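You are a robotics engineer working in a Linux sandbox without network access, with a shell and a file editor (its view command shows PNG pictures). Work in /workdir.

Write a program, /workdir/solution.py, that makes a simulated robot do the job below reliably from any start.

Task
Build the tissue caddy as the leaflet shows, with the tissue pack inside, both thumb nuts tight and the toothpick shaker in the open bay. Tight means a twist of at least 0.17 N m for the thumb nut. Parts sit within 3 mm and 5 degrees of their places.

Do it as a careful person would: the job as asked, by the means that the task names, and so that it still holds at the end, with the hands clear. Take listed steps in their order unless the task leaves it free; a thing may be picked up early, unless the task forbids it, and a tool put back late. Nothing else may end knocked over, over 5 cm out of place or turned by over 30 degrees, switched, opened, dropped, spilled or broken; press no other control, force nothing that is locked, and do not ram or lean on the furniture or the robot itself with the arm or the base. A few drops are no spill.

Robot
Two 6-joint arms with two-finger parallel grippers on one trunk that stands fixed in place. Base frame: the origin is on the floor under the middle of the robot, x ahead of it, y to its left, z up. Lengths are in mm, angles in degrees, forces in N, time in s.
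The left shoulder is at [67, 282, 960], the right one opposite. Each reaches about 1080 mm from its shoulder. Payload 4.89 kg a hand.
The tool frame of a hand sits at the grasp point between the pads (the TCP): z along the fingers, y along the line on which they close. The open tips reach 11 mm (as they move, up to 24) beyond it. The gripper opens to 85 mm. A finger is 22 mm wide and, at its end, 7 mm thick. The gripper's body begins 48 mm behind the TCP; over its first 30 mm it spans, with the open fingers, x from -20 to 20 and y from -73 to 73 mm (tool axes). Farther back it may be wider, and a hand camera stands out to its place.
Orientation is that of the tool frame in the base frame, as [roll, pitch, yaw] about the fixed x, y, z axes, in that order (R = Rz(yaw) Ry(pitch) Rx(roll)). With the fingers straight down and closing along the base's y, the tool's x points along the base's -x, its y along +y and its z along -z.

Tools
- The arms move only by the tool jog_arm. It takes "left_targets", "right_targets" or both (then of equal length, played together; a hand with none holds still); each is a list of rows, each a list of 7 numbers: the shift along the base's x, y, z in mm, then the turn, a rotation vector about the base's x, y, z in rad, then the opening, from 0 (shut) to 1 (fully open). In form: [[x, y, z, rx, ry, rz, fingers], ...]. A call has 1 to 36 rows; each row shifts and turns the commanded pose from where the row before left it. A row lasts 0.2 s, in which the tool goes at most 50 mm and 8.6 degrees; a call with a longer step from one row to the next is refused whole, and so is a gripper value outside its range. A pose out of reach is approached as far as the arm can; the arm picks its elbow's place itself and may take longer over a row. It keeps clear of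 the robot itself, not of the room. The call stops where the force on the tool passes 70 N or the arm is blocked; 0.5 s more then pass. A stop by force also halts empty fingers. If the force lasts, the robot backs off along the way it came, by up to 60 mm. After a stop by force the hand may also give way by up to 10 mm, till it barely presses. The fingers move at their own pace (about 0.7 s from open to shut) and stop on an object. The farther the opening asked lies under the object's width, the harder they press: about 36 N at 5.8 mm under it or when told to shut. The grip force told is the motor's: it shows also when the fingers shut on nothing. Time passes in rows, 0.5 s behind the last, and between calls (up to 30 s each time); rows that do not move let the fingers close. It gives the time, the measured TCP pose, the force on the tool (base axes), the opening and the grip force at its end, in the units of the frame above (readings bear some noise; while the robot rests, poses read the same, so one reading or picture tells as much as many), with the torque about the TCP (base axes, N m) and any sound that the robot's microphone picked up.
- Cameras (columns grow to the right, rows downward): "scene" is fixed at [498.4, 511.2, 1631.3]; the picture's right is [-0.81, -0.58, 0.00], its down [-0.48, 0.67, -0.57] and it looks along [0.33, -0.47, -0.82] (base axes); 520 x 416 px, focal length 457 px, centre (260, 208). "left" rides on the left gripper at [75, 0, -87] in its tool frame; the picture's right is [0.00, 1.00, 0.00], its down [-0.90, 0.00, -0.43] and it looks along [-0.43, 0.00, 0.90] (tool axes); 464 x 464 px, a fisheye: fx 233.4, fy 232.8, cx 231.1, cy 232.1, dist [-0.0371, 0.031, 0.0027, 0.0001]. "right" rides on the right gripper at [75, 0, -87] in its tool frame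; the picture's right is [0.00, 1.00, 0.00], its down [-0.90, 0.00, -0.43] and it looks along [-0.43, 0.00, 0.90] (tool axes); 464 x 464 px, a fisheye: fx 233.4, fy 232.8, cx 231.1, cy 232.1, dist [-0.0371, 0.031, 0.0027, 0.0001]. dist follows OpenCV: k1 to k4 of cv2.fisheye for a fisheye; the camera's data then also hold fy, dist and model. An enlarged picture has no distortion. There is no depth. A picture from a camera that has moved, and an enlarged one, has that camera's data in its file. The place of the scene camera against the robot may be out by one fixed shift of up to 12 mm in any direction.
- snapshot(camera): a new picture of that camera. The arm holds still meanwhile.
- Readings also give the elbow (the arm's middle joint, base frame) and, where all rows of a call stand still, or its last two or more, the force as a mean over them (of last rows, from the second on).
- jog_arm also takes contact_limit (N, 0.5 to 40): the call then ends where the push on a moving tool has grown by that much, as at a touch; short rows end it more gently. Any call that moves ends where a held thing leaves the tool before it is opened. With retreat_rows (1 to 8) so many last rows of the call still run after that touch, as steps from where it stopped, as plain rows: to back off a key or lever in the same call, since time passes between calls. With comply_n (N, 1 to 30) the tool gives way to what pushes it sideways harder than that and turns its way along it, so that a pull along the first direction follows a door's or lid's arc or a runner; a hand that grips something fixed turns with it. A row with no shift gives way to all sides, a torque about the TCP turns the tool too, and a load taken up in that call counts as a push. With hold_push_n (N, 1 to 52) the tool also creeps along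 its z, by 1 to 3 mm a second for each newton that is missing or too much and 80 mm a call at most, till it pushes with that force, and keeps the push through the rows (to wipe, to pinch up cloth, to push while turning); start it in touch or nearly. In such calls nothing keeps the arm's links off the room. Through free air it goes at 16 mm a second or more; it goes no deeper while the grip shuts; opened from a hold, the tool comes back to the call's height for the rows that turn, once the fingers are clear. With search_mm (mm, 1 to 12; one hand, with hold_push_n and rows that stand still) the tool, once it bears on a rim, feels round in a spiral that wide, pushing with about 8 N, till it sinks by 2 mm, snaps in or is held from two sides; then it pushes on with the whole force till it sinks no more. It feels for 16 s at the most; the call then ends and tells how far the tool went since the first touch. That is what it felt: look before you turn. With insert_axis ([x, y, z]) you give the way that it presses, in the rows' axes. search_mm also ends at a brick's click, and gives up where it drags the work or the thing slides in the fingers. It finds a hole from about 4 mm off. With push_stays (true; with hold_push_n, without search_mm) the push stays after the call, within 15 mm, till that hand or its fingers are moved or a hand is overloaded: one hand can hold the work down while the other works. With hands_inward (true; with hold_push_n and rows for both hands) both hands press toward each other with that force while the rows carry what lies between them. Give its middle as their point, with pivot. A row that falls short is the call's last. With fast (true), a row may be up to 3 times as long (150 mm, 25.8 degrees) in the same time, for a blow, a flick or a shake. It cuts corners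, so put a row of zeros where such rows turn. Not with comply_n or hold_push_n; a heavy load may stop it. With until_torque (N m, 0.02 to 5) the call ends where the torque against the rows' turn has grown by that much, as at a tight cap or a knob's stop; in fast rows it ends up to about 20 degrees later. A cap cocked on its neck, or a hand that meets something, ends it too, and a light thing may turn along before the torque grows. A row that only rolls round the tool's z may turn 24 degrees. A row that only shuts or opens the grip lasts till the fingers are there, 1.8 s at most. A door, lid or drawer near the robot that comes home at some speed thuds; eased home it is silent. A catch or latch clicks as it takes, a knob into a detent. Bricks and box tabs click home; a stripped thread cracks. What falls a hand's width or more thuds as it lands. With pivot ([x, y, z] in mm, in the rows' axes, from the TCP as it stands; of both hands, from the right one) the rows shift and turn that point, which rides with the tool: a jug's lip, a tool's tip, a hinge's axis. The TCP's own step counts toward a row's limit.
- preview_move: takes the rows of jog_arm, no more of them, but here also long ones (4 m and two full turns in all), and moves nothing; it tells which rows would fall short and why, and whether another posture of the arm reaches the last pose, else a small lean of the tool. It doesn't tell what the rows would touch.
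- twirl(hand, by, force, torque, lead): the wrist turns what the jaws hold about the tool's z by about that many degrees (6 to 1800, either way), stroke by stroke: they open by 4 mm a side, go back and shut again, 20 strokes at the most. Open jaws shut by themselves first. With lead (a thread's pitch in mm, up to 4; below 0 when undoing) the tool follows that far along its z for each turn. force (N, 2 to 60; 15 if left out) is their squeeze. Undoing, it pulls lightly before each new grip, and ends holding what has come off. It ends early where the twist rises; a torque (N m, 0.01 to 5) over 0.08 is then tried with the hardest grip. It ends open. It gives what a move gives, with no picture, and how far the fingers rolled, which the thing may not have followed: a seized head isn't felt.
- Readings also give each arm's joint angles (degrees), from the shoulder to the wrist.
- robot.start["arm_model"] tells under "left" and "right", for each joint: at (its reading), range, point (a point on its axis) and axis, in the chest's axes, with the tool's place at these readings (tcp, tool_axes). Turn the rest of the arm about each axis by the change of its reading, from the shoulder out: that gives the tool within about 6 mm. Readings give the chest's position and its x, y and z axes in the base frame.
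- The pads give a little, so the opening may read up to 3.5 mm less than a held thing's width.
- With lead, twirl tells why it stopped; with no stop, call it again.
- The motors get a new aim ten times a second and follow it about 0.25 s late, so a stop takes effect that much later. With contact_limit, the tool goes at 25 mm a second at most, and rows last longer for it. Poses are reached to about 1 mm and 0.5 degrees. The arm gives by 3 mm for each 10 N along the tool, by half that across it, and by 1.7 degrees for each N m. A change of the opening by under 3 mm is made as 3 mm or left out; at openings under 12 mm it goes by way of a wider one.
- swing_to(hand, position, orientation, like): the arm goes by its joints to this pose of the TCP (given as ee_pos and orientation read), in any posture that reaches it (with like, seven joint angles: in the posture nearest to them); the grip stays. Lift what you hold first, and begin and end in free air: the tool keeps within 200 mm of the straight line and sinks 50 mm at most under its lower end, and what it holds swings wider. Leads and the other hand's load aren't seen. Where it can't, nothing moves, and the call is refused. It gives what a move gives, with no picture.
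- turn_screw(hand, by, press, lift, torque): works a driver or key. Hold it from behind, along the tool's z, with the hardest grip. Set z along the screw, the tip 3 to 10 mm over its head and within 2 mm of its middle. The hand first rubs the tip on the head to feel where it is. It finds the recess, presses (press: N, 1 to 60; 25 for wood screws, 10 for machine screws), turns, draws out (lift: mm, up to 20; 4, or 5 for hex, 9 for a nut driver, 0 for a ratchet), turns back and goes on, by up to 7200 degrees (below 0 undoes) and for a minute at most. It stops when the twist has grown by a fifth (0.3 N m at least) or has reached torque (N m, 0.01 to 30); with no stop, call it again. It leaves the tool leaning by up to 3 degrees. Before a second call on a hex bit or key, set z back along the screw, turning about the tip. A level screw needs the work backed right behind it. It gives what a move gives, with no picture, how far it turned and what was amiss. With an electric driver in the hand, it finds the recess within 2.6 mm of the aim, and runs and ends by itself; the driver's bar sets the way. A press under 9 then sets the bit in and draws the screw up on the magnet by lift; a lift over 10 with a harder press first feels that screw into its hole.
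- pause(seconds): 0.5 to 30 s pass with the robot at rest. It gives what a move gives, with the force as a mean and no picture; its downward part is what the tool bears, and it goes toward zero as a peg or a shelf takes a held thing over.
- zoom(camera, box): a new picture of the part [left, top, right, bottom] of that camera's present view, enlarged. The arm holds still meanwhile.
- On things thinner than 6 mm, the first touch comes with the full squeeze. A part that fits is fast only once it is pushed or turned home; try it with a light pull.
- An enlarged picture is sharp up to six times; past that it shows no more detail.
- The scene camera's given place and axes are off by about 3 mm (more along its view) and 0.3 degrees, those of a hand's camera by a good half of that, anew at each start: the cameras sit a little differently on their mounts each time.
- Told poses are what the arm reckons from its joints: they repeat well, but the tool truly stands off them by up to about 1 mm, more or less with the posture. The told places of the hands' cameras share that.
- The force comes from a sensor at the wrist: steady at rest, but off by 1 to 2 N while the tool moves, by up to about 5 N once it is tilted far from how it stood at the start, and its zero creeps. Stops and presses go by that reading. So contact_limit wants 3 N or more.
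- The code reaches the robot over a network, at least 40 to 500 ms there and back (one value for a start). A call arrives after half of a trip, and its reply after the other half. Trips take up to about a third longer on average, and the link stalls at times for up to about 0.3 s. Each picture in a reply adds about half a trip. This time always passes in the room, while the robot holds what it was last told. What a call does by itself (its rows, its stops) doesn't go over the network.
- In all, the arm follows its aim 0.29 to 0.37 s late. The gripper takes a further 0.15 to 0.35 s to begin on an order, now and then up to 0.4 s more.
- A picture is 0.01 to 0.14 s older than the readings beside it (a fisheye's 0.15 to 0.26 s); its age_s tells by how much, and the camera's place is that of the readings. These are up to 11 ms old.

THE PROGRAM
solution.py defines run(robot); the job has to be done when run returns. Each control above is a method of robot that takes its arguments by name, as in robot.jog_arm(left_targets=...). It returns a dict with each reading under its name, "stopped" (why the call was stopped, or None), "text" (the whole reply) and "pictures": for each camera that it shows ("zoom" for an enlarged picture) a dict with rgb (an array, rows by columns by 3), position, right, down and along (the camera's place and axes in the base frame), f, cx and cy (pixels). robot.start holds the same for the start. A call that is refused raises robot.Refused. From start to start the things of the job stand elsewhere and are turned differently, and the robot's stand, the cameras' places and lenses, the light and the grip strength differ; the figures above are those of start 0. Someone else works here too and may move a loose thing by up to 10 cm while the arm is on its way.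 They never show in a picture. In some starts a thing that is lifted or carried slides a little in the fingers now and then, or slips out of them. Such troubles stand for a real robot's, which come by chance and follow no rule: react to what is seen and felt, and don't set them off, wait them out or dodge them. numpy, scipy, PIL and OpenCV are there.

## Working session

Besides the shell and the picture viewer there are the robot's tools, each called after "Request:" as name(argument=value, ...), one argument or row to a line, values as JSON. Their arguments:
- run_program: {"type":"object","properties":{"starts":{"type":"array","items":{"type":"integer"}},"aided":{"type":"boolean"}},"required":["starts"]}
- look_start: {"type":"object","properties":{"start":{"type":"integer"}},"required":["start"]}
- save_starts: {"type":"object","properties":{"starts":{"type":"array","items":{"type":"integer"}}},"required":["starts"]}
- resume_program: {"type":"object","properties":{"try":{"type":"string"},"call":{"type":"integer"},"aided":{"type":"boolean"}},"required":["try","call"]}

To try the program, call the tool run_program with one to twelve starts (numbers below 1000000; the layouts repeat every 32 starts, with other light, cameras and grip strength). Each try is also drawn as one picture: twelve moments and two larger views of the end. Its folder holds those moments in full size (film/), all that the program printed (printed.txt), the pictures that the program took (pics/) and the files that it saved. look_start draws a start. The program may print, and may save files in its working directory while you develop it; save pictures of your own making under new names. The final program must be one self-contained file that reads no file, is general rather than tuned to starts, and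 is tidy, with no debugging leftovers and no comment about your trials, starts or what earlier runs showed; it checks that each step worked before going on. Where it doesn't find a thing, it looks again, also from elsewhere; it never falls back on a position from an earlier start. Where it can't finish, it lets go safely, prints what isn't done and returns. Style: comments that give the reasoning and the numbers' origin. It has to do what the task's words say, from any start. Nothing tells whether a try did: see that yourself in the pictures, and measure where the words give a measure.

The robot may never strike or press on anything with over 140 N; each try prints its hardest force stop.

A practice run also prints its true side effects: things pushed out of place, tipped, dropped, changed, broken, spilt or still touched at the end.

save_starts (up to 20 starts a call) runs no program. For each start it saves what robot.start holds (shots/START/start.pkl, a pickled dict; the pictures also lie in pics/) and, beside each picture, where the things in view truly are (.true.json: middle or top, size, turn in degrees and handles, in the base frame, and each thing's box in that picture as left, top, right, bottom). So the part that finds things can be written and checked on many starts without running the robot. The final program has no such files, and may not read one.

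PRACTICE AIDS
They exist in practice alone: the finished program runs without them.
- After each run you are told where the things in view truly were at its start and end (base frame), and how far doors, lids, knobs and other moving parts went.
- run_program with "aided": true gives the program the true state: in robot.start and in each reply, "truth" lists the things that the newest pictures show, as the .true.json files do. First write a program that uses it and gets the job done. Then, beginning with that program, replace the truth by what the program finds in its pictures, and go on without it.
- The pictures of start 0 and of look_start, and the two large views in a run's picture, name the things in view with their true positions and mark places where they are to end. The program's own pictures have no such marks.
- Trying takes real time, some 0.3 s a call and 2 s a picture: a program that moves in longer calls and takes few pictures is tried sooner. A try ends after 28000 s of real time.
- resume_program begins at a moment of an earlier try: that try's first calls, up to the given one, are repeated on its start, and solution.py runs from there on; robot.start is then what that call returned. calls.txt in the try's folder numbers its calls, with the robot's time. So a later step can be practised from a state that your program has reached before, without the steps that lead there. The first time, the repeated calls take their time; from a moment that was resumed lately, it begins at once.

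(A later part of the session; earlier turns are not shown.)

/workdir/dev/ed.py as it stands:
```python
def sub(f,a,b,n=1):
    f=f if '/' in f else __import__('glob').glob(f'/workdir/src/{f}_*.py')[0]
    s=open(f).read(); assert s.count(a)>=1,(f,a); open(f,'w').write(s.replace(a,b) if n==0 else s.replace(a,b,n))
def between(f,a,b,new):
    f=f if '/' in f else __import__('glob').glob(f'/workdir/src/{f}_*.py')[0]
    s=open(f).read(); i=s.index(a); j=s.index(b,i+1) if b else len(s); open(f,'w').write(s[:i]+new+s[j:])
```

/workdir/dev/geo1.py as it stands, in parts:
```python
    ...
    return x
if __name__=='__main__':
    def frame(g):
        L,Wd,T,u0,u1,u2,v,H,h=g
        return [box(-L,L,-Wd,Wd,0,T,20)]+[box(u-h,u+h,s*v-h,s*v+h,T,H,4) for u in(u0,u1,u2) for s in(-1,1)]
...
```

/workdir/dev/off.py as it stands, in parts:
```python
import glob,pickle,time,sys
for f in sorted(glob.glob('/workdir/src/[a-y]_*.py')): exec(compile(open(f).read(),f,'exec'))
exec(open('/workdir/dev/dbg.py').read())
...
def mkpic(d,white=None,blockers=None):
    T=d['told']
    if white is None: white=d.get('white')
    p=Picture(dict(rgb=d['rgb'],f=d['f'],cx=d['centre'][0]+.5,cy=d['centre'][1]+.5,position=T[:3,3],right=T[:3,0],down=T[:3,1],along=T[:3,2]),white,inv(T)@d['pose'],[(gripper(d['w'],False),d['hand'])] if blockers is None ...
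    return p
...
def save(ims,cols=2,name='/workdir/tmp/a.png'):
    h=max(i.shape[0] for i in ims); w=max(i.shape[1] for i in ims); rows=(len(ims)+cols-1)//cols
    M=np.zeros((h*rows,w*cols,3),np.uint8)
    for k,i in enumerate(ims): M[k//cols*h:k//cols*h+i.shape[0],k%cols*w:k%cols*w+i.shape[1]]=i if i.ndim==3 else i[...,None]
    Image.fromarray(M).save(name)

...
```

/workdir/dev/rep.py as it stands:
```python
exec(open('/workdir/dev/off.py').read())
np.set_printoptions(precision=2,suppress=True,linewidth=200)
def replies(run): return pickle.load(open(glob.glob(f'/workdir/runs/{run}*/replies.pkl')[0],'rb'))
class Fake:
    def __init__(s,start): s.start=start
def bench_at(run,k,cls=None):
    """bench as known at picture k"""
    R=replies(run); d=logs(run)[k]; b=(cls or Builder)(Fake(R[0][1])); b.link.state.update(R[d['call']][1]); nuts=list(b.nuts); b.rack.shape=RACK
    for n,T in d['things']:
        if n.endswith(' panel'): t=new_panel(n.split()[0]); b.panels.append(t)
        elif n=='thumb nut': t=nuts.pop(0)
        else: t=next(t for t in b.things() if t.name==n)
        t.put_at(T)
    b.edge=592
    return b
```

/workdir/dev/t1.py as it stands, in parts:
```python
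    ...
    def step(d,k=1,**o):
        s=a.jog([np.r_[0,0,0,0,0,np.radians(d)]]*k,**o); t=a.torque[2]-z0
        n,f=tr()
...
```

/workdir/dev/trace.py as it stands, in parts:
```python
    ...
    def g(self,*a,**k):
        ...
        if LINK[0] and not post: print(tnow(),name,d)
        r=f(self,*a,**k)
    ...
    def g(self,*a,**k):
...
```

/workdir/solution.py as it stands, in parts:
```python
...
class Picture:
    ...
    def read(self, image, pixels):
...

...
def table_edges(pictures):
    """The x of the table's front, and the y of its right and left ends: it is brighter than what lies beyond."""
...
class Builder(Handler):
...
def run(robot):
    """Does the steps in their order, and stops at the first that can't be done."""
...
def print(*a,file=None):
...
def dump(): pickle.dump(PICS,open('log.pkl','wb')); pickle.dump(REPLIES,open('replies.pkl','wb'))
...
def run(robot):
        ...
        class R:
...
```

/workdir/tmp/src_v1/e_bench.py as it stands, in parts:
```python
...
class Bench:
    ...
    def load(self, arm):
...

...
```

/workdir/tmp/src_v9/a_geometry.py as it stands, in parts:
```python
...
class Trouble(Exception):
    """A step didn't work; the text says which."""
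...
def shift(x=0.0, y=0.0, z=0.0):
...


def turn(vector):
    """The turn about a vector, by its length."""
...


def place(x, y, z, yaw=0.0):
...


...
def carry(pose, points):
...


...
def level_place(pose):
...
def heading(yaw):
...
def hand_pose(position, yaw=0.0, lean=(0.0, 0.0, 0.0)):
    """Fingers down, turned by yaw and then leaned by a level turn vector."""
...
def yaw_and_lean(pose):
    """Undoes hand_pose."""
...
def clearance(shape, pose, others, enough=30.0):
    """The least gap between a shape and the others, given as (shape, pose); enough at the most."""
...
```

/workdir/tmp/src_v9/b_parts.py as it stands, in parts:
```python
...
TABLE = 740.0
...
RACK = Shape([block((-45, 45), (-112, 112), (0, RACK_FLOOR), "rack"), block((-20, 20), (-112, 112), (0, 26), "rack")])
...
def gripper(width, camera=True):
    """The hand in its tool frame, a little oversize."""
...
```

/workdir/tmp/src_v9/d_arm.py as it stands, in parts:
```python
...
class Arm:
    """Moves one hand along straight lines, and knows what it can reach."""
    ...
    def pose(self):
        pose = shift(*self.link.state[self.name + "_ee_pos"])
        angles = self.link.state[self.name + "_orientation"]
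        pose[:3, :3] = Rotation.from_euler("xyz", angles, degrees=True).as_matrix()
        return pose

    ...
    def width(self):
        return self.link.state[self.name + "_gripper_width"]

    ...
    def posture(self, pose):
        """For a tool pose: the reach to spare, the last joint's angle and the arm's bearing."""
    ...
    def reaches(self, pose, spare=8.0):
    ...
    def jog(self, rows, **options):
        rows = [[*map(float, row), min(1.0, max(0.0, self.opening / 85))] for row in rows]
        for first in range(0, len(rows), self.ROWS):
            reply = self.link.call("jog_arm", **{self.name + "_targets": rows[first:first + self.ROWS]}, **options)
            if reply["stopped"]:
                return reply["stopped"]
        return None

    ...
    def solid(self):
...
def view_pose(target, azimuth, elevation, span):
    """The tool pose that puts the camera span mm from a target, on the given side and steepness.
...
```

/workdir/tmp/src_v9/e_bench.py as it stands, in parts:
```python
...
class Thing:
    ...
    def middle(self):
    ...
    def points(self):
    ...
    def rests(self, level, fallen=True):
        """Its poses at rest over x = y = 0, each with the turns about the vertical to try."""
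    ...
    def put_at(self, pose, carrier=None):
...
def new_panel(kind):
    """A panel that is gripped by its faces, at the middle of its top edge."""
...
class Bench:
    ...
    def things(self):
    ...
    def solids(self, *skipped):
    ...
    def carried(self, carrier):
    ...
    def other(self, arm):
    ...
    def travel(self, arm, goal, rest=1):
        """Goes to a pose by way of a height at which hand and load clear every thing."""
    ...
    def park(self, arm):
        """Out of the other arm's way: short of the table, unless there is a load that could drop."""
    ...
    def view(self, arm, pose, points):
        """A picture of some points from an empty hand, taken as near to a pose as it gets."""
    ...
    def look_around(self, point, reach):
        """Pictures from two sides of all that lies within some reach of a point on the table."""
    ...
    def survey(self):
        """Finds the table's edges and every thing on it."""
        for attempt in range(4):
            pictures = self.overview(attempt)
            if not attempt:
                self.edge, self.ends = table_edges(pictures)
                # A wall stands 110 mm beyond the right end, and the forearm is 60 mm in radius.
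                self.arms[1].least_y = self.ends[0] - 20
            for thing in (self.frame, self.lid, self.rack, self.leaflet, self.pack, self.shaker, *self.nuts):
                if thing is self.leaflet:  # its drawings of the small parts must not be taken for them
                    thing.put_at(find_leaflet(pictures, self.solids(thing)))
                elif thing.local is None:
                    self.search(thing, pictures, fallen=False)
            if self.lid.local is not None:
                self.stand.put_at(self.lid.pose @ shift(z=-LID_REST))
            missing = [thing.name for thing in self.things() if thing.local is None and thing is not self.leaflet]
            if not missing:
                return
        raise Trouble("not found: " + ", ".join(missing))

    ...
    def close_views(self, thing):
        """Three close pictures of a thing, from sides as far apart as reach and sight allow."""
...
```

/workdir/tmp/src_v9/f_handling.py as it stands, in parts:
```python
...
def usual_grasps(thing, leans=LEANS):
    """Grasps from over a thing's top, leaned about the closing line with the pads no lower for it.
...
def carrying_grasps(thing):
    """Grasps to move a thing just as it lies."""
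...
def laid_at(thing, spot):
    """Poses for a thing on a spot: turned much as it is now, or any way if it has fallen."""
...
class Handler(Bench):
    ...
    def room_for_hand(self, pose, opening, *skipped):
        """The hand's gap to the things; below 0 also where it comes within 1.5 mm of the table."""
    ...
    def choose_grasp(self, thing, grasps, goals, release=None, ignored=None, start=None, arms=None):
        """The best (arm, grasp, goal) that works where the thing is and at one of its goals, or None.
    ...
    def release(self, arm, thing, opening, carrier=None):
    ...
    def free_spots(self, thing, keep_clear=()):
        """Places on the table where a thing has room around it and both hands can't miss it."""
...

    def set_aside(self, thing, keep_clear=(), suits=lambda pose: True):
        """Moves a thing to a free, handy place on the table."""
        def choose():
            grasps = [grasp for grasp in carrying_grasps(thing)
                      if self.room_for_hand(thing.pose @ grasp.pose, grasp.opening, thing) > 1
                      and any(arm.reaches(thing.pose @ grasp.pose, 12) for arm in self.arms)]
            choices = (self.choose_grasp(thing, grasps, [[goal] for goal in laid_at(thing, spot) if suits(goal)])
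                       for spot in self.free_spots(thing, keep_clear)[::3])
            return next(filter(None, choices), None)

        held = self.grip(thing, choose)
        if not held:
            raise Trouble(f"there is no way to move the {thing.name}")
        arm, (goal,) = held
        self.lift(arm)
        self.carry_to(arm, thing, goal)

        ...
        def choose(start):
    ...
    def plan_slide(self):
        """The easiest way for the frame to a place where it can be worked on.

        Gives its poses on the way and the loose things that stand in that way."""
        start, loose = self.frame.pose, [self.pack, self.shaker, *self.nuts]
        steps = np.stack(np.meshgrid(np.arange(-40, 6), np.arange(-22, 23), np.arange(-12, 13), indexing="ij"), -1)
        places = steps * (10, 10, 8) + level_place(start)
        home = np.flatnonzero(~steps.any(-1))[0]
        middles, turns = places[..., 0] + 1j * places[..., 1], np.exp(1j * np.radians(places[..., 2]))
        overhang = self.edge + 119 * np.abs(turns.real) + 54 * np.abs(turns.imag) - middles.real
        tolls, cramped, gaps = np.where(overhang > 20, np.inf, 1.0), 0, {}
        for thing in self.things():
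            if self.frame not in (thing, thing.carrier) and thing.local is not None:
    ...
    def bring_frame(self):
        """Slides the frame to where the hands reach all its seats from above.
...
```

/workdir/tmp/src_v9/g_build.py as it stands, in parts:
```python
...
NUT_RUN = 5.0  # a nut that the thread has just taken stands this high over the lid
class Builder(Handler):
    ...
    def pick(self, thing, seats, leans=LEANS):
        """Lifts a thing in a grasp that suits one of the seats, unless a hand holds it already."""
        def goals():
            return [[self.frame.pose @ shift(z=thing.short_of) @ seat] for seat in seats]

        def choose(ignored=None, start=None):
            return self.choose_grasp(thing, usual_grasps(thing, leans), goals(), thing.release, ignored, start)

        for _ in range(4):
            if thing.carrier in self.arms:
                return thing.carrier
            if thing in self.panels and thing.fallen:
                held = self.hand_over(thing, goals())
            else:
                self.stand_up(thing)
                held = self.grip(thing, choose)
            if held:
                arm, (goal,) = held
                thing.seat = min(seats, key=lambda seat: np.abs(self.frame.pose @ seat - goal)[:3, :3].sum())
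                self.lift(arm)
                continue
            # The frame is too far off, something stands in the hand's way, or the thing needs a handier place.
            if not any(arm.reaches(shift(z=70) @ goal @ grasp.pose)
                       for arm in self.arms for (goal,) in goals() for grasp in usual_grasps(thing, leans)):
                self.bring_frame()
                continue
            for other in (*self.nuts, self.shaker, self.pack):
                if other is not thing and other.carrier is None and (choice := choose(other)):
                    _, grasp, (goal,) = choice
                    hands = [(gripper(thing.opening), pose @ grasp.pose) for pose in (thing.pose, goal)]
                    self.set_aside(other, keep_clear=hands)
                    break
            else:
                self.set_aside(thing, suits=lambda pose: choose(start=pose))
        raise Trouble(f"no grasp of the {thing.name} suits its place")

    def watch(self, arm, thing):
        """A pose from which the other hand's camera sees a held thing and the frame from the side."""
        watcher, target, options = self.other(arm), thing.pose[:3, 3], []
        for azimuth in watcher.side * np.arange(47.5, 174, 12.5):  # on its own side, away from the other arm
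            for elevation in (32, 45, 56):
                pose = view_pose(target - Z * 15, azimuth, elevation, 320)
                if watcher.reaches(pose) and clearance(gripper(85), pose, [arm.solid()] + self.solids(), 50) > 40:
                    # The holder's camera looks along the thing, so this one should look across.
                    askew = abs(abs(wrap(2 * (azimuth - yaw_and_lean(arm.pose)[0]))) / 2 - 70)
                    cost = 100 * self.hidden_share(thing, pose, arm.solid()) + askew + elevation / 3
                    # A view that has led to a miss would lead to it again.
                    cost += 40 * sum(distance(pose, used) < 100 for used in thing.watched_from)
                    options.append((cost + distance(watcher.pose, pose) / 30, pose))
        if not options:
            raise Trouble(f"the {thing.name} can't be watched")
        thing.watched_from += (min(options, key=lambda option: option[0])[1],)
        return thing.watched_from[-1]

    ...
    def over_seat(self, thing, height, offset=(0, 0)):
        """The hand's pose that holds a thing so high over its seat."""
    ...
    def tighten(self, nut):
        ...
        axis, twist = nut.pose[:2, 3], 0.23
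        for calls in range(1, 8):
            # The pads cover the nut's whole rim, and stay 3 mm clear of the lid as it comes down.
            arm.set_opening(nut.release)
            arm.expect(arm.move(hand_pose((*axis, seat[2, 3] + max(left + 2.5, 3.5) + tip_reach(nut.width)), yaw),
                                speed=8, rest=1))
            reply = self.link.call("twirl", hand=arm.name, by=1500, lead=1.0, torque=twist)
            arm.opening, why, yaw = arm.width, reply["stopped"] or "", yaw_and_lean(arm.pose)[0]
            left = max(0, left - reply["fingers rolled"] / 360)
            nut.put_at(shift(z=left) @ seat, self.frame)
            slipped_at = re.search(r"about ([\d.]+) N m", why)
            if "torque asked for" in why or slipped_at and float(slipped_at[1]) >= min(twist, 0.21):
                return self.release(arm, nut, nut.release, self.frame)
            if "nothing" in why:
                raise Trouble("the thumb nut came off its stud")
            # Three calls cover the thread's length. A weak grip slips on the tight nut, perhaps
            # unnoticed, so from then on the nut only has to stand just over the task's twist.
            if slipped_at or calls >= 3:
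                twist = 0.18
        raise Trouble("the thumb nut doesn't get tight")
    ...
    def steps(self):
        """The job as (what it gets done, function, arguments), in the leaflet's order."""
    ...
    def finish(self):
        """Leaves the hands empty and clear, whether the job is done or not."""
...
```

```bash
cd /workdir && cp tmp/final_045.py solution.py && cat > tmp/lay.py <<'EOF'
exec(open('/workdir/dev/rep.py').read())
import os
out={}
for d in sorted(glob.glob('/workdir/runs/0[2-4]*_start*'),reverse=True):
    n=int(d.split('start')[1])%32; run=os.path.basename(d)
    if n in out or not os.path.exists(d+'/log.pkl') or run[:3] in('043','044'): continue
    L=pickle.load(open(d+'/log.pkl','rb')); R=pickle.load(open(d+'/replies.pkl','rb'))
    if R[0][1]['t']>0: continue
    k=next((i for i,x in enumerate(L) if any('panel' in t[0] for t in x['things'])),None)
    if k is None: continue
    edge,ends=table_edges([mkpic(L[j]) for j in (0,1)])
    st={a:b for a,b in R[0][1].items() if a not in('truth','text')}
    st['pictures']={a:{c:v for c,v in b.items() if c!='rgb'} for a,b in st['pictures'].items()}
    out[n]=dict(start=st,things=L[k]['things'],edge=edge,ends=ends,run=run)
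pickle.dump(out,open('/workdir/tmp/layouts.pkl','wb'))
for n,o in sorted(out.items()):
    print(n,o['run'],o['edge'],o['ends'],*[f"{t[0][:5]}({t[1][0,3]:.0f},{t[1][1,3]:.0f})" for t in o['things'] if t[0] in('shaker','thumb nut','leaflet')])
EOF
python3 tmp/lay.py; cat runs/0[23]*/trace.txt | grep "trying again" | cut -c1-70 | sed 's/left\|right/X/' | sort | uniq -c | sort -rn | head -40
```

```text
0 037_start256 590.0 [-580.  632.] shake(998,29) thumb(712,241) thumb(946,-31) leafl(1056,-40)
1 035_start65 642.0 [-636.  590.] shake(751,-16) thumb(689,93) thumb(986,19) leafl(1024,72)
2 036_start66 596.0 [-672.  534.] shake(670,263) thumb(686,-92) thumb(682,-148) leafl(1016,24)
3 036_start67 592.0 [-678.  542.] shake(698,123) thumb(751,-157) thumb(742,-55) leafl(1024,-148)
4 037_start260 644.0 [-724.  484.] shake(707,-63) thumb(706,-191) thumb(999,29) leafl(1104,-192)
5 032_start165 594.0 [-678.  534.] shake(953,263) thumb(651,-209) thumb(795,17) leafl(968,-192)
6 035_start70 594.0 [-676.  534.] shake(654,-203) thumb(673,124) thumb(984,-196) leafl(1064,-12)
7 034_start231 592.0 [-674.  538.] shake(724,-78) thumb(668,-45) thumb(873,132) leafl(1036,4)
8 037_start264 642.0 [-726.  492.] shake(791,-62) thumb(756,-424) thumb(856,102) leafl(1092,-92)
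9 032_start137 590.0 [-634.  586.] shake(648,104) thumb(719,85) thumb(618,33) leafl(1052,-4)
10 036_start74 592.0 [-676.  536.] shake(764,-125) thumb(643,-154) thumb(665,221) leafl(1052,20)
11 032_start171 592.0 [-634.  588.] shake(971,141) thumb(1006,-212) thumb(675,28) leafl(1040,76)
12 036_start76 592.0 [-674.  538.] shake(651,78) thumb(936,0) thumb(715,-13) leafl(1024,-100)
13 033_start205 588.0 [-678.  536.] shake(981,41) thumb(665,-286) thumb(922,-153) leafl(1048,-52)
14 032_start174 590.0 [-632.  588.] shake(716,-44) thumb(682,15) thumb(735,166) leafl(1048,16)
15 037_start271 588.0 [-582.  644.] shake(717,-114) thumb(785,51) thumb(744,63) leafl(1052,116)
16 037_start272 592.0 [-728.  494.] shake(724,-69) thumb(658,-315) thumb(736,-276) leafl(1056,-64)
17 037_start273 592.0 [-580.  638.] shake(663,145) thumb(759,175) thumb(1023,-241) leafl(1040,148)
18 037_start274 590.0 [-670.  538.] shake(691,-298) thumb(648,21) thumb(628,-129) leafl(936,24)
19 037_start275 640.0 [-732.  490.] shake(718,37) thumb(689,-140) thumb(694,-316) leafl(988,20)
20 037_start276 588.0 [-628.  592.] shake(691,52) thumb(719,-51) thumb(722,112) leafl(1016,4)
21 037_start277 644.0 [-726.  486.] shake(845,-280) thumb(739,-105) thumb(829,-487) leafl(1084,-108)
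22 046_start22 592.0 [-582.  642.] shake(770,-127) thumb(948,-92) thumb(877,-95) leafl(1048,48)
23 046_start23 588.0 [-682.  536.] shake(758,23) thumb(676,66) thumb(677,-19) leafl(1008,32)
24 046_start24 592.0 [-680.  534.] shake(689,11) thumb(716,-167) thumb(721,-227) leafl(1068,-68)
25 046_start25 590.0 [-580.  632.] shake(609,55) thumb(670,-106) thumb(893,153) leafl(1020,124)
26 046_start26 590.0 [-580.  640.] shake(655,188) thumb(725,-16) thumb(715,123) leafl(992,-80)
27 046_start27 592.0 [-678.  540.] shake(798,285) thumb(971,-66) thumb(856,51) leafl(1052,-48)
28 046_start28 692.0 [-634.  586.] shake(814,-86) thumb(744,44) thumb(784,-15) leafl(1140,-48)
29 046_start29 594.0 [-674.  536.] shake(718,145) thumb(645,-244) thumb(766,70) leafl(1020,-188)
30 046_start30 642.0 [-632.  590.] shake(753,-67) thumb(1011,174) thumb(971,-112) leafl(1080,-64)
31 046_start31 642.0 [-672.  536.] shake(996,-116) thumb(712,-70) thumb(1011,-59) leafl(1052,-156)
     42 trying again: the shaker is lost
     33 trying again: the cross panel doesn't go home
     27 trying again: the tissue pack isn't where it was
     18 trying again: the tissue pack can't be gripped
     17 trying again: the thumb nut isn't where it was
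      9 trying again: the thread doesn't take the thumb nut
      9 trying again: the shaker doesn't go home
      9 trying again: the X arm was stopped: the held thing left the tool
      9 trying again: no grasp of the thumb nut suits its place
      8 trying again: the long panel is lost
      7 trying again: there is no way to move the cross panel
      6 trying again: the short panel doesn't go home
      5 trying again: the stud can't be made out
      5 trying again: the X arm was stopped: stopped in row 6 (left hand): 
      5 trying again: the X arm was stopped: stopped in row 5 (left hand): 
      5 trying again: the X arm was stopped: stopped in row 4 (right hand)
      4 trying again: the X arm was stopped: stopped in row 5 (right hand)
      4 trying again: the X arm was stopped: stopped in row 4 (left hand): 
      3 trying again: the tissue pack isn't seen in its place
      3 trying again: the tissue pack doesn't sit in its place
      3 trying again: the seat of the cross panel is out of reach
      3 trying again: the long panel doesn't go home
      3 trying again: the lid doesn't go home
      3 trying again: the X arm was stopped: stopped in row 16 (right hand
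      3 trying again: the X arm was stopped: stopped in row 11 (right hand
      3 trying again: not found: rack
      2 trying again: there is no way to move the thumb nut
      2 trying again: the short panel isn't seen in its place
      2 trying again: the shaker can't be made out over the frame
      2 trying again: the lid isn't where it was
      2 trying again: the cross panel isn't where it was
      2 trying again: the X hand lost what it held
      2 trying again: the X arm was stopped: stopped in row 7 (left hand): 
      2 trying again: the X arm was stopped: stopped in row 3 (left hand): 
      2 trying again: the X arm was stopped: stopped in row 16 (left hand):
      2 trying again: the X arm was stopped: stopped in row 15 (right hand
      2 trying again: the X arm was stopped: stopped in row 14 (left hand):
      2 trying again: the X arm was stopped: stopped in row 12 (right hand
      2 trying again: the X arm was stopped: stopped in row 12 (left hand):
      2 trying again: the X arm was stopped: stopped in row 10 (left hand):
```

```bash
cd /workdir && cat > dev/sim.py <<'EOF'
"""Kinematic dry run of the planner: no vision, no physics. sim.py FIRST LAST [mode]"""
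import os; os.environ['OMP_NUM_THREADS']=os.environ['OPENBLAS_NUM_THREADS']='1'
import glob,pickle,time,sys,signal,traceback
for f in sorted(glob.glob(os.environ.get('SRC','/workdir/src')+'/[a-y]_*.py')): exec(compile(open(f).read(),f,'exec'))
np.set_printoptions(precision=1,suppress=True,linewidth=200); cv2.setNumThreads(1)
LAY=pickle.load(open('/workdir/tmp/layouts.pkl','rb'))
class Stop(BaseException): pass
class Robot:
    class Refused(Exception): pass
    def __init__(s,start): s.start=start
    def jog_arm(s,**k):
        out={'stopped':None}
        for arm in s.b.arms:
            rows=k.get(arm.name+'_targets')
            if not rows: continue
            P=arm.pose
            for r in rows:
                P=shift(*(P[:3,3]+r[:3]))@turn(np.degrees(r[3:6]))@shift(*-P[:3,3])@P
            reach,roll,_=arm.posture(P)
            if reach<-2 or abs(roll)>175: s.b.notes.append(f'REACH {arm.name} {reach:.0f} {roll:.0f} {P[:3,3]} in {[f.name for f in traceback.extract_stack()[-8:-4]]}')
            out[arm.name+'_ee_pos']=P[:3,3]; out[arm.name+'_orientation']=Rotation.from_matrix(P[:3,:3]).as_euler('xyz',degrees=True)
            out[arm.name+'_gripper_width']=rows[-1][6]*85+(7 if arm.grasp and abs(rows[-1][6]*85+7-arm.grasp.width)<.01 else 0)
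        s.b.calls+=1
        return out
    def twirl(s,**k): return {'stopped':'torque asked for','fingers rolled':2000}
Arm.holds=lambda s:True
Arm.settle=lambda s,*a:None
class Sim(Builder):
    def __init__(s,seed,mode):
        s.rng=g=np.random.default_rng(seed); o=LAY[seed%32]; r=Robot(o['start']); r.b=s; super().__init__(r)
        s.notes,s.calls,s.mode=[],0,mode; s.edge,s.ends=o['edge'],o['ends']; s.arms[1].least_y=s.ends[0]-20; s.rack.shape=RACK
        nuts=list(s.nuts)
        for n,T in o['things']:
            if n.endswith(' panel'): t=new_panel(n.split()[0]); s.panels.append(t); t.put_at(T,s.rack)
            else: t=nuts.pop(0) if n=='thumb nut' else next(t for t in s.things() if t.name==n); t.put_at(T)
        s.lid.put_at(s.lid.pose,None)
        for t in (s.frame,s.pack,s.shaker,*s.nuts): t.put_at(shift(*g.normal(0,1.5,2))@t.pose)
        if 'r' in mode:   # new layout
            for t in (s.shaker,*s.nuts): t.local=None
            s.move(s.frame,0,70,20,25); s.move(s.pack,0,70,180,25)
            for t in (s.shaker,*s.nuts):
                t.put_at(place(800,0,TABLE,g.uniform(0,360)))
                for _ in range(999):
                    t.put_at(place(g.uniform(s.edge+20,1025),g.uniform(-320,290),TABLE,g.uniform(0,360)))
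                    if s.fine(t,25): break
        s.shoves=set(g.choice(16,g.integers(1,3),replace=False)) if 'm' in mode else set(); s.grips=0
        s.drop={int(g.integers(0,14))} if 'd' in mode else set()
    def fine(s,t,gap):
        p=t.points(); others=s.solids(t,*s.carried(t))
        near=min(np.linalg.norm(t.middle[:2]-a.base[:2]) for a in s.arms)
        return p[:,0].min()>s.edge+3 and near<1025 and p[:,1].min()>s.ends[0]+60 and p[:,1].max()<s.ends[1]-30 and clearance(t.shape,t.pose,others)>gap
    def move(s,t,lo,hi,yaw,gap):
        P=t.pose
        for _ in range(200):
            t.put_at(shift(*s.rng.uniform(lo,hi)*heading(s.rng.uniform(0,360)))@shift(*P[:3,3])@turn(Z*s.rng.uniform(-yaw,yaw))@shift(*-P[:3,3])@P)
            if s.fine(t,gap): return True
        t.put_at(P)
    def photograph(s,*a,**k): return None
    def look_at(s,*a,**k): return True
    def grip(s,thing,choose):
        s.grips+=1
        if s.grips-1 in s.shoves and choose():
            t=thing if thing.carrier is None and thing is not s.lid and thing not in s.panels else s.frame
            if s.move(t,50,100,8,12): s.notes.append(f'moved {t.name} to {level_place(t.pose)}'); raise Trouble('moved')
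        return super().grip(thing,choose)
    def find_again(s,t):
        s.look_around(t.middle,110+t.shape.size/2)
        if t.carrier is None:
            if (t.round or t is s.pack) and not s.close_views(t): s.notes.append('NO VIEWS '+t.name)
            t.put_at(shift(*s.rng.normal(0,2 if t is s.frame else .7,2))@t.pose)
    def measure(s,arm,t):
        if s.grips-1 in s.drop and t is not s.lid:
            s.drop.clear(); a,b_=t.origin[:2,3],t.middle[:2]
            for _ in range(300):
                rest,_y=(R:=t.rests(0))[s.rng.integers(t in s.panels,len(R))]
                t.put_at(place(*(a+(b_-a)*s.rng.uniform(0,1)+s.rng.normal(0,40,2)),0,s.rng.uniform(0,360))@rest)
                if s.fine(t,4): break
            s.notes.append(f'dropped {t.name} at {t.middle} up {t.up}'); s.doubted.add(t); raise Trouble('moved')
        s.view(s.other(arm),s.watch(arm,t),None); s.park(s.other(arm))
    def feel_in(s,arm,t,h): arm.move(s.over_seat(t,h)); arm.move(s.over_seat(t,t.short_of)); return 0
    def press_home(s,*a): pass
    def start_nut(s,arm,nut):
        hover=s.over_seat(nut,28); yaw=yaw_and_lean(hover)[0]+arm.posture(hover)[1]+140
        s.park(s.other(arm)); s.travel(arm,hand_pose(hover[:3,3],yaw)); arm.move(hand_pose(hover[:3,3]-Z*23,yaw))
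        s.release(arm,nut,nut.opening,s.frame); nut.put_at(s.frame.pose@shift(z=NUT_RUN)@nut.seat,s.frame)
    def set_aside(s,t,*a,**k): s.notes.append('aside '+t.name); return super().set_aside(t,*a,**k)
    def persist(s,step,*a):
        def st(*a):
            try: return step(*a)
            except Trouble as e:
                if str(e)!='moved':
                    s.notes.append('TROUBLE '+str(e))
                    if sum(n=='TROUBLE '+str(e) for n in s.notes)>=s.patience: raise Stop(str(e))
                raise
        return super().persist(st,*a)
    patience=int(os.environ.get('PAT',1))
    def go(s):
        for name,step,*a in s.steps():
            if step not in (s.survey,s.calibrate,s.read_rack): s.persist(step,*a)
        s.finish()
def alarm(*a): raise Stop('timeout')
signal.signal(signal.SIGALRM,alarm)
def trial(seed,mode):
    s=Sim(seed,mode); t0=time.process_time(); signal.alarm(int(os.environ.get('LIMIT',150)))
    try: s.go(); end='ok'
    except (Stop,Trouble) as e: end='FAIL '+str(e)
    except Exception: end='FAIL '+traceback.format_exc()[-600:]
    signal.alarm(0); s.end=end; s.cpu=time.process_time()-t0
    return s
if __name__=='__main__' and len(sys.argv)>1:
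    mode=sys.argv[1]
    for seed in eval(sys.argv[2]):
        s=trial(seed,mode)
        print(mode,seed,seed%32,s.end,f'{s.cpu:.0f}s',s.calls,'|','; '.join(s.notes),flush=True)
EOF
(timeout 500 python3 dev/sim.py p "range(0,32,2)" > tmp/s0.txt 2>&1 &  timeout 500 python3 dev/sim.py p "range(1,32,2)" > tmp/s1.txt 2>&1; wait); cat tmp/s0.txt tmp/s1.txt | cut -c1-260
```

```text
p 0 0 ok 9s 190 | aside thumb nut
p 2 2 ok 7s 174 | 
p 4 4 ok 13s 210 | aside shaker; aside thumb nut
p 6 6 ok 12s 206 | aside tissue pack; aside thumb nut
p 8 8 ok 8s 190 | aside shaker
p 10 10 ok 9s 176 | 
p 12 12 ok 18s 204 | aside thumb nut; aside thumb nut
p 14 14 ok 13s 192 | aside shaker
p 16 16 ok 10s 210 | aside tissue pack; aside shaker
p 18 18 ok 10s 190 | aside thumb nut
p 20 20 ok 26s 204 | aside thumb nut; aside thumb nut
p 22 22 ok 9s 188 | aside thumb nut
p 24 24 ok 11s 189 | aside shaker
p 26 26 ok 14s 206 | aside thumb nut; aside thumb nut
p 28 28 ok 19s 239 | aside shaker; aside thumb nut; aside thumb nut; aside thumb nut
p 30 30 ok 18s 223 | aside shaker; aside thumb nut; aside thumb nut
p 1 1 ok 14s 205 | aside shaker; aside thumb nut
p 3 3 ok 12s 189 | aside thumb nut
p 5 5 ok 6s 174 | 
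p 7 7 ok 9s 190 | aside shaker
p 9 9 ok 11s 175 | 
p 11 11 ok 10s 189 | aside thumb nut
p 13 13 ok 5s 174 | 
p 15 15 ok 15s 205 | aside thumb nut; aside thumb nut
p 17 17 ok 12s 191 | aside thumb nut
p 19 19 ok 12s 205 | aside shaker; aside thumb nut
p 21 21 ok 9s 189 | aside thumb nut
p 23 23 ok 11s 190 | aside shaker
p 25 25 ok 9s 173 | 
p 27 27 ok 10s 189 | aside thumb nut
p 29 29 FAIL the short panel can't be watched 1s 97 | TROUBLE the short panel can't be watched
p 31 31 FAIL timeout 150s 145 | aside thumb nut
```

```bash
cd /workdir && cat > tmp/q.py <<'EOF'
import sys; sys.argv=sys.argv[:1]
exec(open('/workdir/dev/sim.py').read())
s=trial(29,'p'); print(s.end)
arm=s.arms[0]; t=s.carried(arm)[0]; w=s.other(arm); print(arm.pose[:3,3],yaw_and_lean(arm.pose),t.pose[:3,3])
for span in (260,320,400):
  for el in (32,45,56,68):
    print(span,el,*[f"{az:.0f}:{'R' if w.reaches(P) else '-'}{clearance(gripper(85),P,[arm.solid()]+s.solids(),99):.0f}" for az in -np.arange(22.5,174,12.5) for P in [view_pose(t.pose[:3,3]-Z*15,az,el,span)]])
EOF
python3 tmp/q.py
```

```text
FAIL the short panel can't be watched
[793.8 -58.5 923.2] (58.7169630781553, array([ 8.5, -5.2,  0. ])) [796.  -54.9 861. ]
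260 32 -22:-33 -35:-26 -48:-22 -60:-16 -72:R13 -85:R-2 -98:R-3 -110:R-4 -122:R-0 -135:R-4 -148:R-2 -160:R0 -172:R15
260 45 -22:-1 -35:-6 -48:--4 -60:R-10 -72:R-19 -85:R-22 -98:R-22 -110:R-19 -122:R-16 -135:R-19 -148:R-24 -160:R-23 -172:R-16
260 56 -22:--26 -35:--32 -48:--40 -60:R-45 -72:R-49 -85:R-46 -98:R-50 -110:R-44 -122:R-41 -135:R-44 -148:R-50 -160:R-46 -172:R-49
260 68 -22:R-50 -35:R-49 -48:R-47 -60:R-43 -72:R-40 -85:R-42 -98:R-45 -110:R-47 -122:R-47 -135:R-47 -148:R-44 -160:R-41 -172:R-40
320 32 -22:-41 -35:-49 -48:-48 -60:-46 -72:R35 -85:R23 -98:R18 -110:R23 -122:R18 -135:R25 -148:R19 -160:R26 -172:R37
320 45 -22:-29 -35:-26 -48:-26 -60:-17 -72:R9 -85:R-3 -98:R-11 -110:R-3 -122:R12 -135:R-8 -148:R-11 -160:R1 -172:R12
320 56 -22:-4 -35:-1 -48:--12 -60:--24 -72:R-29 -85:R-34 -98:R-43 -110:R-39 -122:R-38 -135:R-38 -148:R-43 -160:R-33 -172:R-30
320 68 -22:--48 -35:--50 -48:--47 -60:R-49 -72:R-48 -85:R-46 -98:R-42 -110:R-48 -122:R-47 -135:R-47 -148:R-44 -160:R-47 -172:R-48
400 32 -22:-18 -35:-34 -48:-59 -60:-80 -72:R78 -85:R66 -98:R62 -110:R60 -122:R61 -135:R60 -148:R63 -160:R68 -172:R99
400 45 -22:-74 -35:-66 -48:-64 -60:-56 -72:R45 -85:R41 -98:R42 -110:R46 -122:R45 -135:R45 -148:R40 -160:R40 -172:R47
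400 56 -22:-41 -35:-41 -48:-26 -60:-12 -72:R-4 -85:R-7 -98:R-8 -110:R-7 -122:R-5 -135:R-7 -148:R-8 -160:R-7 -172:R-3
400 68 -22:--10 -35:--11 -48:--18 -60:--31 -72:--36 -85:R-38 -98:R-38 -110:R-33 -122:R-30 -135:R-36 -148:R-38 -160:R-38 -172:R-36
```

```bash
cd /workdir && cat > tmp/e.py <<'EOF'
import sys; sys.path.insert(0,'/workdir/dev')
from ed import *
sub('g','''            for elevation in (32, 45, 56):
                pose = view_pose(target - Z * 15, azimuth, elevation, 320)
''','''            # From farther off it sees less sharply, but keeps clear of a hand that leans its way.
            for elevation, span in ((32, 320), (45, 320), (56, 320), (32, 400), (45, 400), (32, 480)):
                pose = view_pose(target - Z * 15, azimuth, elevation, span)
''')
sub('g','+ askew + elevation / 3\n','+ askew + elevation / 3 + span\n')
between('g','''            for other in (*self.nuts, self.shaker, self.pack):''','''        raise Trouble(f"no grasp of the {thing.name} suits its place")''','''            for other in self.small_things(thing):
                if choice := choose(other):
                    _, grasp, (goal,) = choice
                    hands = [(gripper(thing.opening), pose @ grasp.pose) for pose in (thing.pose, goal)]
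                    self.set_aside(other, keep_clear=hands)
                    break
            else:
                self.set_aside(thing, suits=lambda pose: choose(start=pose))
''')
between('f','''    def set_aside(self''','''        held = self.grip(thing, choose)
        if not held:
            raise Trouble(f"there is no way to move''','''    def small_things(self, *skipped):
        """The loose things that can be lifted out of the way."""
        return [thing for thing in (*self.nuts, self.shaker, self.pack)
                if thing.carrier is None and thing not in skipped]

    def open_grasps(self, thing, *ignored):
        """The grasps to move a thing by for which a hand has both reach and room."""
        poses = {grasp: thing.pose @ grasp.pose for grasp in carrying_grasps(thing)}
        return [grasp for grasp, pose in poses.items()
                if any(arm.reaches(pose, 12) and arm.reaches(shift(z=70) @ pose) for arm in self.arms)
                and self.room_for_hand(pose, grasp.opening, thing, *ignored) > 1]

    def set_aside(self, thing, keep_clear=(), suits=lambda pose: True, waiting=()):
        """Moves a thing to a free, handy place on the table, after what is in the hand's way."""
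        def choose():
            grasps = self.open_grasps(thing)
            choices = (self.choose_grasp(thing, grasps, [[goal] for goal in laid_at(thing, spot) if suits(goal)])
                       for spot in self.free_spots(thing, keep_clear)[::3] if grasps)
            return next(filter(None, choices), None)

        for other in [] if self.open_grasps(thing) else self.small_things(thing, *waiting):
            if grasps := self.open_grasps(thing, other):
                hands = [(gripper(grasp.opening), thing.pose @ grasp.pose) for grasp in grasps]
                self.set_aside(other, [*keep_clear, *hands], waiting=(thing, *waiting))
                break
''')
sub('f','start, loose = self.frame.pose, [self.pack, self.shaker, *self.nuts]','start, loose = self.frame.pose, self.small_things()[::-1]')
EOF
python3 tmp/e.py; python3 dev/sim.py p "[29,31]"; cat > dev/many.sh <<'EOF'
#!/bin/sh
# many.sh mode first last tag
cd /workdir
python3 dev/sim.py $1 "range($2,$3,2)" > tmp/sim_$4_0.txt 2>&1 &
python3 dev/sim.py $1 "range($2+1,$3,2)" > tmp/sim_$4_1.txt 2>&1
wait
cat tmp/sim_$4_?.txt > tmp/sim_$4.txt; rm tmp/sim_$4_?.txt
echo "$(grep -c ' ok ' tmp/sim_$4.txt) ok of $(wc -l < tmp/sim_$4.txt)"; grep "FAIL\|REACH\|NO VIEWS" tmp/sim_$4.txt | cut -c1-300
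EOF
chmod +x dev/many.sh; LIMIT=90 dev/many.sh m 0 192 m1 > tmp/out_m1.txt 2>&1; cat tmp/out_m1.txt
```

```text
p 29 29 ok 9s 174 | 
p 31 31 ok 13s 203 | aside thumb nut; aside shaker
Still running in the background as job /tmp/bash_jobs.1000/ace3f7192137 (pid 13261).
```

```bash
cd /workdir; cat tmp/out_m1.txt; ls tmp/sim_*; cat tmp/sim_m1*.txt | wc -l; cat tmp/sim_m1*.txt | grep "FAIL\|REACH\|NO VIEWS" | cut -c1-300; ps aux | grep "sim.py" | head -3; cmp solution.py tmp/final_045.py && echo "solution = validated final"
```

```text
190 ok of 192
m 124 28 FAIL there is no way to move the long panel 10s 115 | aside shaker; aside thumb nut; aside thumb nut; moved frame to [862.8 -41.9  76.7]; aside long panel; TROUBLE there is no way to move the long panel
m 41 9 FAIL there is no way to move the short panel 10s 109 | moved frame to [861.1 -31.7  74.1]; aside long panel; aside short panel; TROUBLE there is no way to move the short panel
tmp/sim_m1.txt
192
m 124 28 FAIL there is no way to move the long panel 10s 115 | aside shaker; aside thumb nut; aside thumb nut; moved frame to [862.8 -41.9  76.7]; aside long panel; TROUBLE there is no way to move the long panel
m 41 9 FAIL there is no way to move the short panel 10s 109 | moved frame to [861.1 -31.7  74.1]; aside long panel; aside short panel; TROUBLE there is no way to move the short panel
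agent    13607  0.0  0.0   4320  2692 ?        S    00:54   0:00 grep sim.py
solution = validated final
```

```bash
cd /workdir && cat > tmp/e.py <<'EOF'
import sys; sys.path.insert(0,'/workdir/dev')
from ed import *
sub('g','''        for _ in range(4):
            if thing.carrier in self.arms:''','''        for attempt in range(4):
            if thing.carrier in self.arms:''')
between('g','''            if not any(arm.reaches(shift(z=70) @ goal @ grasp.pose)''','''            for other in self.small_things(thing):''','''            # A panel stands safest in its rack, so for a panel the frame is tried first.
            if thing.carrier is self.rack and not attempt or not any(
                    arm.reaches(shift(z=70) @ goal @ grasp.pose)
                    for arm in self.arms for (goal,) in goals() for grasp in usual_grasps(thing, leans)):
                self.bring_frame()
                continue
''')
EOF
python3 tmp/e.py; python3 dev/sim.py m "[124,41]"; (LIMIT=90 dev/many.sh rm 200 392 r1;  LIMIT=120 dev/many.sh d 400 528 d1) > tmp/out_r1.txt 2>&1; cat tmp/out_r1.txt
```

```text
m 124 28 ok 23s 260 | aside shaker; aside thumb nut; aside thumb nut; moved frame to [862.8 -41.9  76.7]; moved frame to [830.3 -79.2  76.8]; aside thumb nut
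m 41 9 ok 14s 201 | moved frame to [861.1 -31.7  74.1]; moved frame to [ 783.1 -109.6   52.9]
Still running in the background as job /tmp/bash_jobs.1000/47b6ee2fdfd5 (pid 13624).
```

```bash
cd /workdir; cat tmp/out_r1.txt; wc -l tmp/sim_*; cat tmp/sim_d1*.txt | grep "FAIL\|REACH\|NO VIEWS" | cut -c1-330
```

```text
191 ok of 192
rm 333 13 FAIL there is no way to move the tissue pack 2s 55 | moved frame to [727.2 -74.1 114.4]; aside tissue pack; TROUBLE there is no way to move the tissue pack
   17 tmp/sim_d1_0.txt
   18 tmp/sim_d1_1.txt
  192 tmp/sim_m1.txt
  192 tmp/sim_r1.txt
  419 total
d 414 30 FAIL there is no way to move the long panel 4s 94 | aside shaker; dropped long panel at [878.6 235.9 742.5] up [0. 1. 0.]; aside long panel; TROUBLE there is no way to move the long panel
d 420 4 FAIL there is no way to move the long panel 5s 110 | aside shaker; dropped long panel at [875.5 116.9 742.5] up [0. 1. 0.]; aside long panel; TROUBLE there is no way to move the long panel
d 424 8 FAIL there is no way to move the cross panel 4s 40 | aside shaker; dropped cross panel at [714.6 219.5 742.5] up [0. 1. 0.]; aside cross panel; TROUBLE there is no way to move the cross panel
d 428 12 FAIL there is no way to move the long panel 7s 107 | aside thumb nut; dropped long panel at [933.2 203.4 742.5] up [0. 1. 0.]; aside long panel; TROUBLE there is no way to move the long panel
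```

```bash
cd /workdir && for f in runs/0[2-4]*/trace.txt; do if ! grep -q INJECTED $f; then awk -v F=$f '/\] (fit|fit_nut|set_aside|stand_up|bring_frame) /{last=$0} /trying again:.*(left the tool|lost what it held)/{print F, last}' $f; fi; done | cut -c1-120; sleep 420; cat tmp/sim_d1*.txt | wc -l;  cat tmp/sim_d1*.txt | grep "FAIL\|REACH\|NO VIEWS" | cut -c1-230
```

```text
runs/021_start33/trace.txt [339 799s] fit_nut thumb nut 
runs/021_start33/trace.txt [339 799s] fit_nut thumb nut 
runs/021_start33/trace.txt [379 895s] fit_nut thumb nut 
runs/022_start34/trace.txt [288 999s] fit_nut thumb nut 
runs/022_start34/trace.txt [309 1055s] fit_nut thumb nut 
runs/022_start36/trace.txt [236 501s] fit short panel 
runs/022_start36/trace.txt [341 861s] set_aside thumb nut
runs/022_start39/trace.txt [240 463s] fit short panel 
runs/022_start43/trace.txt [298 723s] set_aside thumb nut
runs/022_start43/trace.txt [396 952s] fit_nut thumb nut 
runs/023_start3/trace.txt [11 27s] set_aside shaker 
runs/025_start65/trace.txt [189 397s] stand_up cross panel
runs/025_start67/trace.txt [319 767s] stand_up thumb nut
runs/025_start69/trace.txt [121 265s] stand_up tissue pack
runs/025_start69/trace.txt [289 606s] stand_up thumb nut
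runs/025_start72/trace.txt [11 20s] set_aside shaker 
runs/025_start72/trace.txt [194 420s] fit cross panel 
runs/025_start72/trace.txt [220 483s] stand_up cross panel
runs/025_start72/trace.txt [239 529s] set_aside cross panel
runs/025_start72/trace.txt [272 602s] stand_up cross panel
runs/025_start73/trace.txt [227 436s] stand_up lid
runs/029_start110/trace.txt [404 815s] stand_up short panel
runs/029_start110/trace.txt [468 942s] stand_up lid
runs/029_start77/trace.txt [138 296s] stand_up tissue pack
runs/029_start77/trace.txt [276 594s] stand_up lid
runs/029_start77/trace.txt [315 680s] stand_up thumb nut
runs/029_start78/trace.txt [291 674s] stand_up lid
runs/029_start78/trace.txt [346 808s] stand_up thumb nut
runs/031_start128/trace.txt [85 199s] stand_up cross panel
runs/031_start128/trace.txt [278 634s] stand_up lid
runs/031_start128/trace.txt [348 936s] set_aside thumb nut
runs/031_start135/trace.txt [312 701s] stand_up thumb nut
runs/031_start136/trace.txt [238 587s] stand_up short panel
runs/032_start161/trace.txt [248 559s] stand_up cross panel
runs/032_start161/trace.txt [268 600s] stand_up cross panel
runs/032_start161/trace.txt [288 645s] set_aside cross panel
runs/032_start164/trace.txt [109 285s] stand_up cross panel
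runs/032_start164/trace.txt [331 804s] stand_up lid
runs/032_start164/trace.txt [451 1412s] stand_up shaker
runs/033_start16/trace.txt [27 58s] set_aside tissue pack 
runs/033_start17/trace.txt [178 408s] stand_up long panel
runs/033_start195/trace.txt [196 413s] stand_up long panel
runs/037_start260/trace.txt [337 802s] set_aside thumb nut
runs/037_start264/trace.txt [332 992s] set_aside thumb nut
runs/037_start273/trace.txt [179 380s] stand_up long panel
runs/037_start273/trace.txt [283 587s] stand_up lid
runs/037_start273/trace.txt [348 863s] set_aside thumb nut
runs/037_start273/trace.txt [374 937s] set_aside thumb nut
90
d 414 30 FAIL there is no way to move the long panel 4s 94 | aside shaker; dropped long panel at [878.6 235.9 742.5] up [0. 1. 0.]; aside long panel; TROUBLE there is no way to move the long panel
d 420 4 FAIL there is no way to move the long panel 5s 110 | aside shaker; dropped long panel at [875.5 116.9 742.5] up [0. 1. 0.]; aside long panel; TROUBLE there is no way to move the long panel
d 424 8 FAIL there is no way to move the cross panel 4s 40 | aside shaker; dropped cross panel at [714.6 219.5 742.5] up [0. 1. 0.]; aside cross panel; TROUBLE there is no way to move the cross panel
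d 428 12 FAIL there is no way to move the long panel 7s 107 | aside thumb nut; dropped long panel at [933.2 203.4 742.5] up [0. 1. 0.]; aside long panel; TROUBLE there is no way to move the long panel
d 452 4 FAIL there is no way to move the short panel 5s 136 | aside shaker; dropped short panel at [832.8   4.4 742.5] up [0. 1. 0.]; aside short panel; TROUBLE there is no way to move the short panel
d 466 18 FAIL there is no way to move the long panel 3s 91 | dropped long panel at [827.9 -64.4 742.5] up [0. 1. 0.]; aside long panel; TROUBLE there is no way to move the long panel
d 478 30 FAIL there is no way to move the cross panel 4s 53 | aside shaker; dropped cross panel at [823.9 137.4 742.5] up [0. 1. 0.]; aside cross panel; TROUBLE there is no way to move the cross panel
```

```bash
cd /workdir && cat > tmp/q.py <<'EOF'
import sys; args=sys.argv[1:]; sys.argv=sys.argv[:1]
exec(open('/workdir/dev/sim.py').read())
from PIL import Image,ImageDraw
cases=eval(args[0]); S=0.62; W=int(1000*S*.66); H=int(620*S*.66*1.0)
W,H=520,330; k=.52
im=Image.new('RGB',(W*3,H*-(-len(cases)//3)),'white'); d=ImageDraw.Draw(im)
for i,(m,seed) in enumerate(cases):
    s=trial(seed,m); ox,oy=W*(i%3),H*(i//3)
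    px=lambda p:(ox+(500-p[1])*k,oy+(1190-p[0])*k)
    bad=[t for t in s.things() if t.local is not None and t.carrier is None and t.name in s.end and (t.fallen or t not in s.panels)]
    for t in s.things():
        if t.local is None: continue
        for pc in t.shape.pieces:
            P=carry(t.pose,pc.corners); ring=cv2.convexHull(np.float32(P[:,:2]))[:,0]
            d.polygon([px(p) for p in ring],outline='red' if t in bad else 'black')
    d.line([px((s.edge,500)),px((s.edge,-500))],fill='blue'); d.text((ox+4,oy+4),f'{m}{seed} {s.end}',fill='black'); d.rectangle([ox,oy,ox+W,oy+H],outline='gray')
    for t in bad:
        print(m,seed,t.name,'open',len(s.open_grasps(t)),'spots',len(s.free_spots(t)),'w/o:',{o.name:len(s.open_grasps(t,o)) for o in s.things() if o is not t and o.local is not None and len(s.open_grasps(t,o))>len(s.open_grasps(t))})
im.save('/workdir/tmp/a.png')
EOF
python3 tmp/q.py "[('d',n) for n in (414,420,424,428,452,466,478)]+[('rm',333)]"; cat tmp/out_r1.txt | tail -n +3 | cut -c1-200
```

```text
d 414 long panel open 14 spots 9 w/o: {'long panel': 18}
d 420 long panel open 0 spots 39 w/o: {'rack': 4}
d 424 cross panel open 0 spots 51 w/o: {}
d 428 long panel open 0 spots 60 w/o: {}
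d 452 short panel open 0 spots 136 w/o: {'frame': 2, 'rack': 2, 'long panel': 13}
d 466 long panel open 0 spots 26 w/o: {}
d 478 cross panel open 3 spots 39 w/o: {'frame': 4, 'cross panel': 9}
rm 333 tissue pack open 0 spots 99 w/o: {'cross panel': 4}
```

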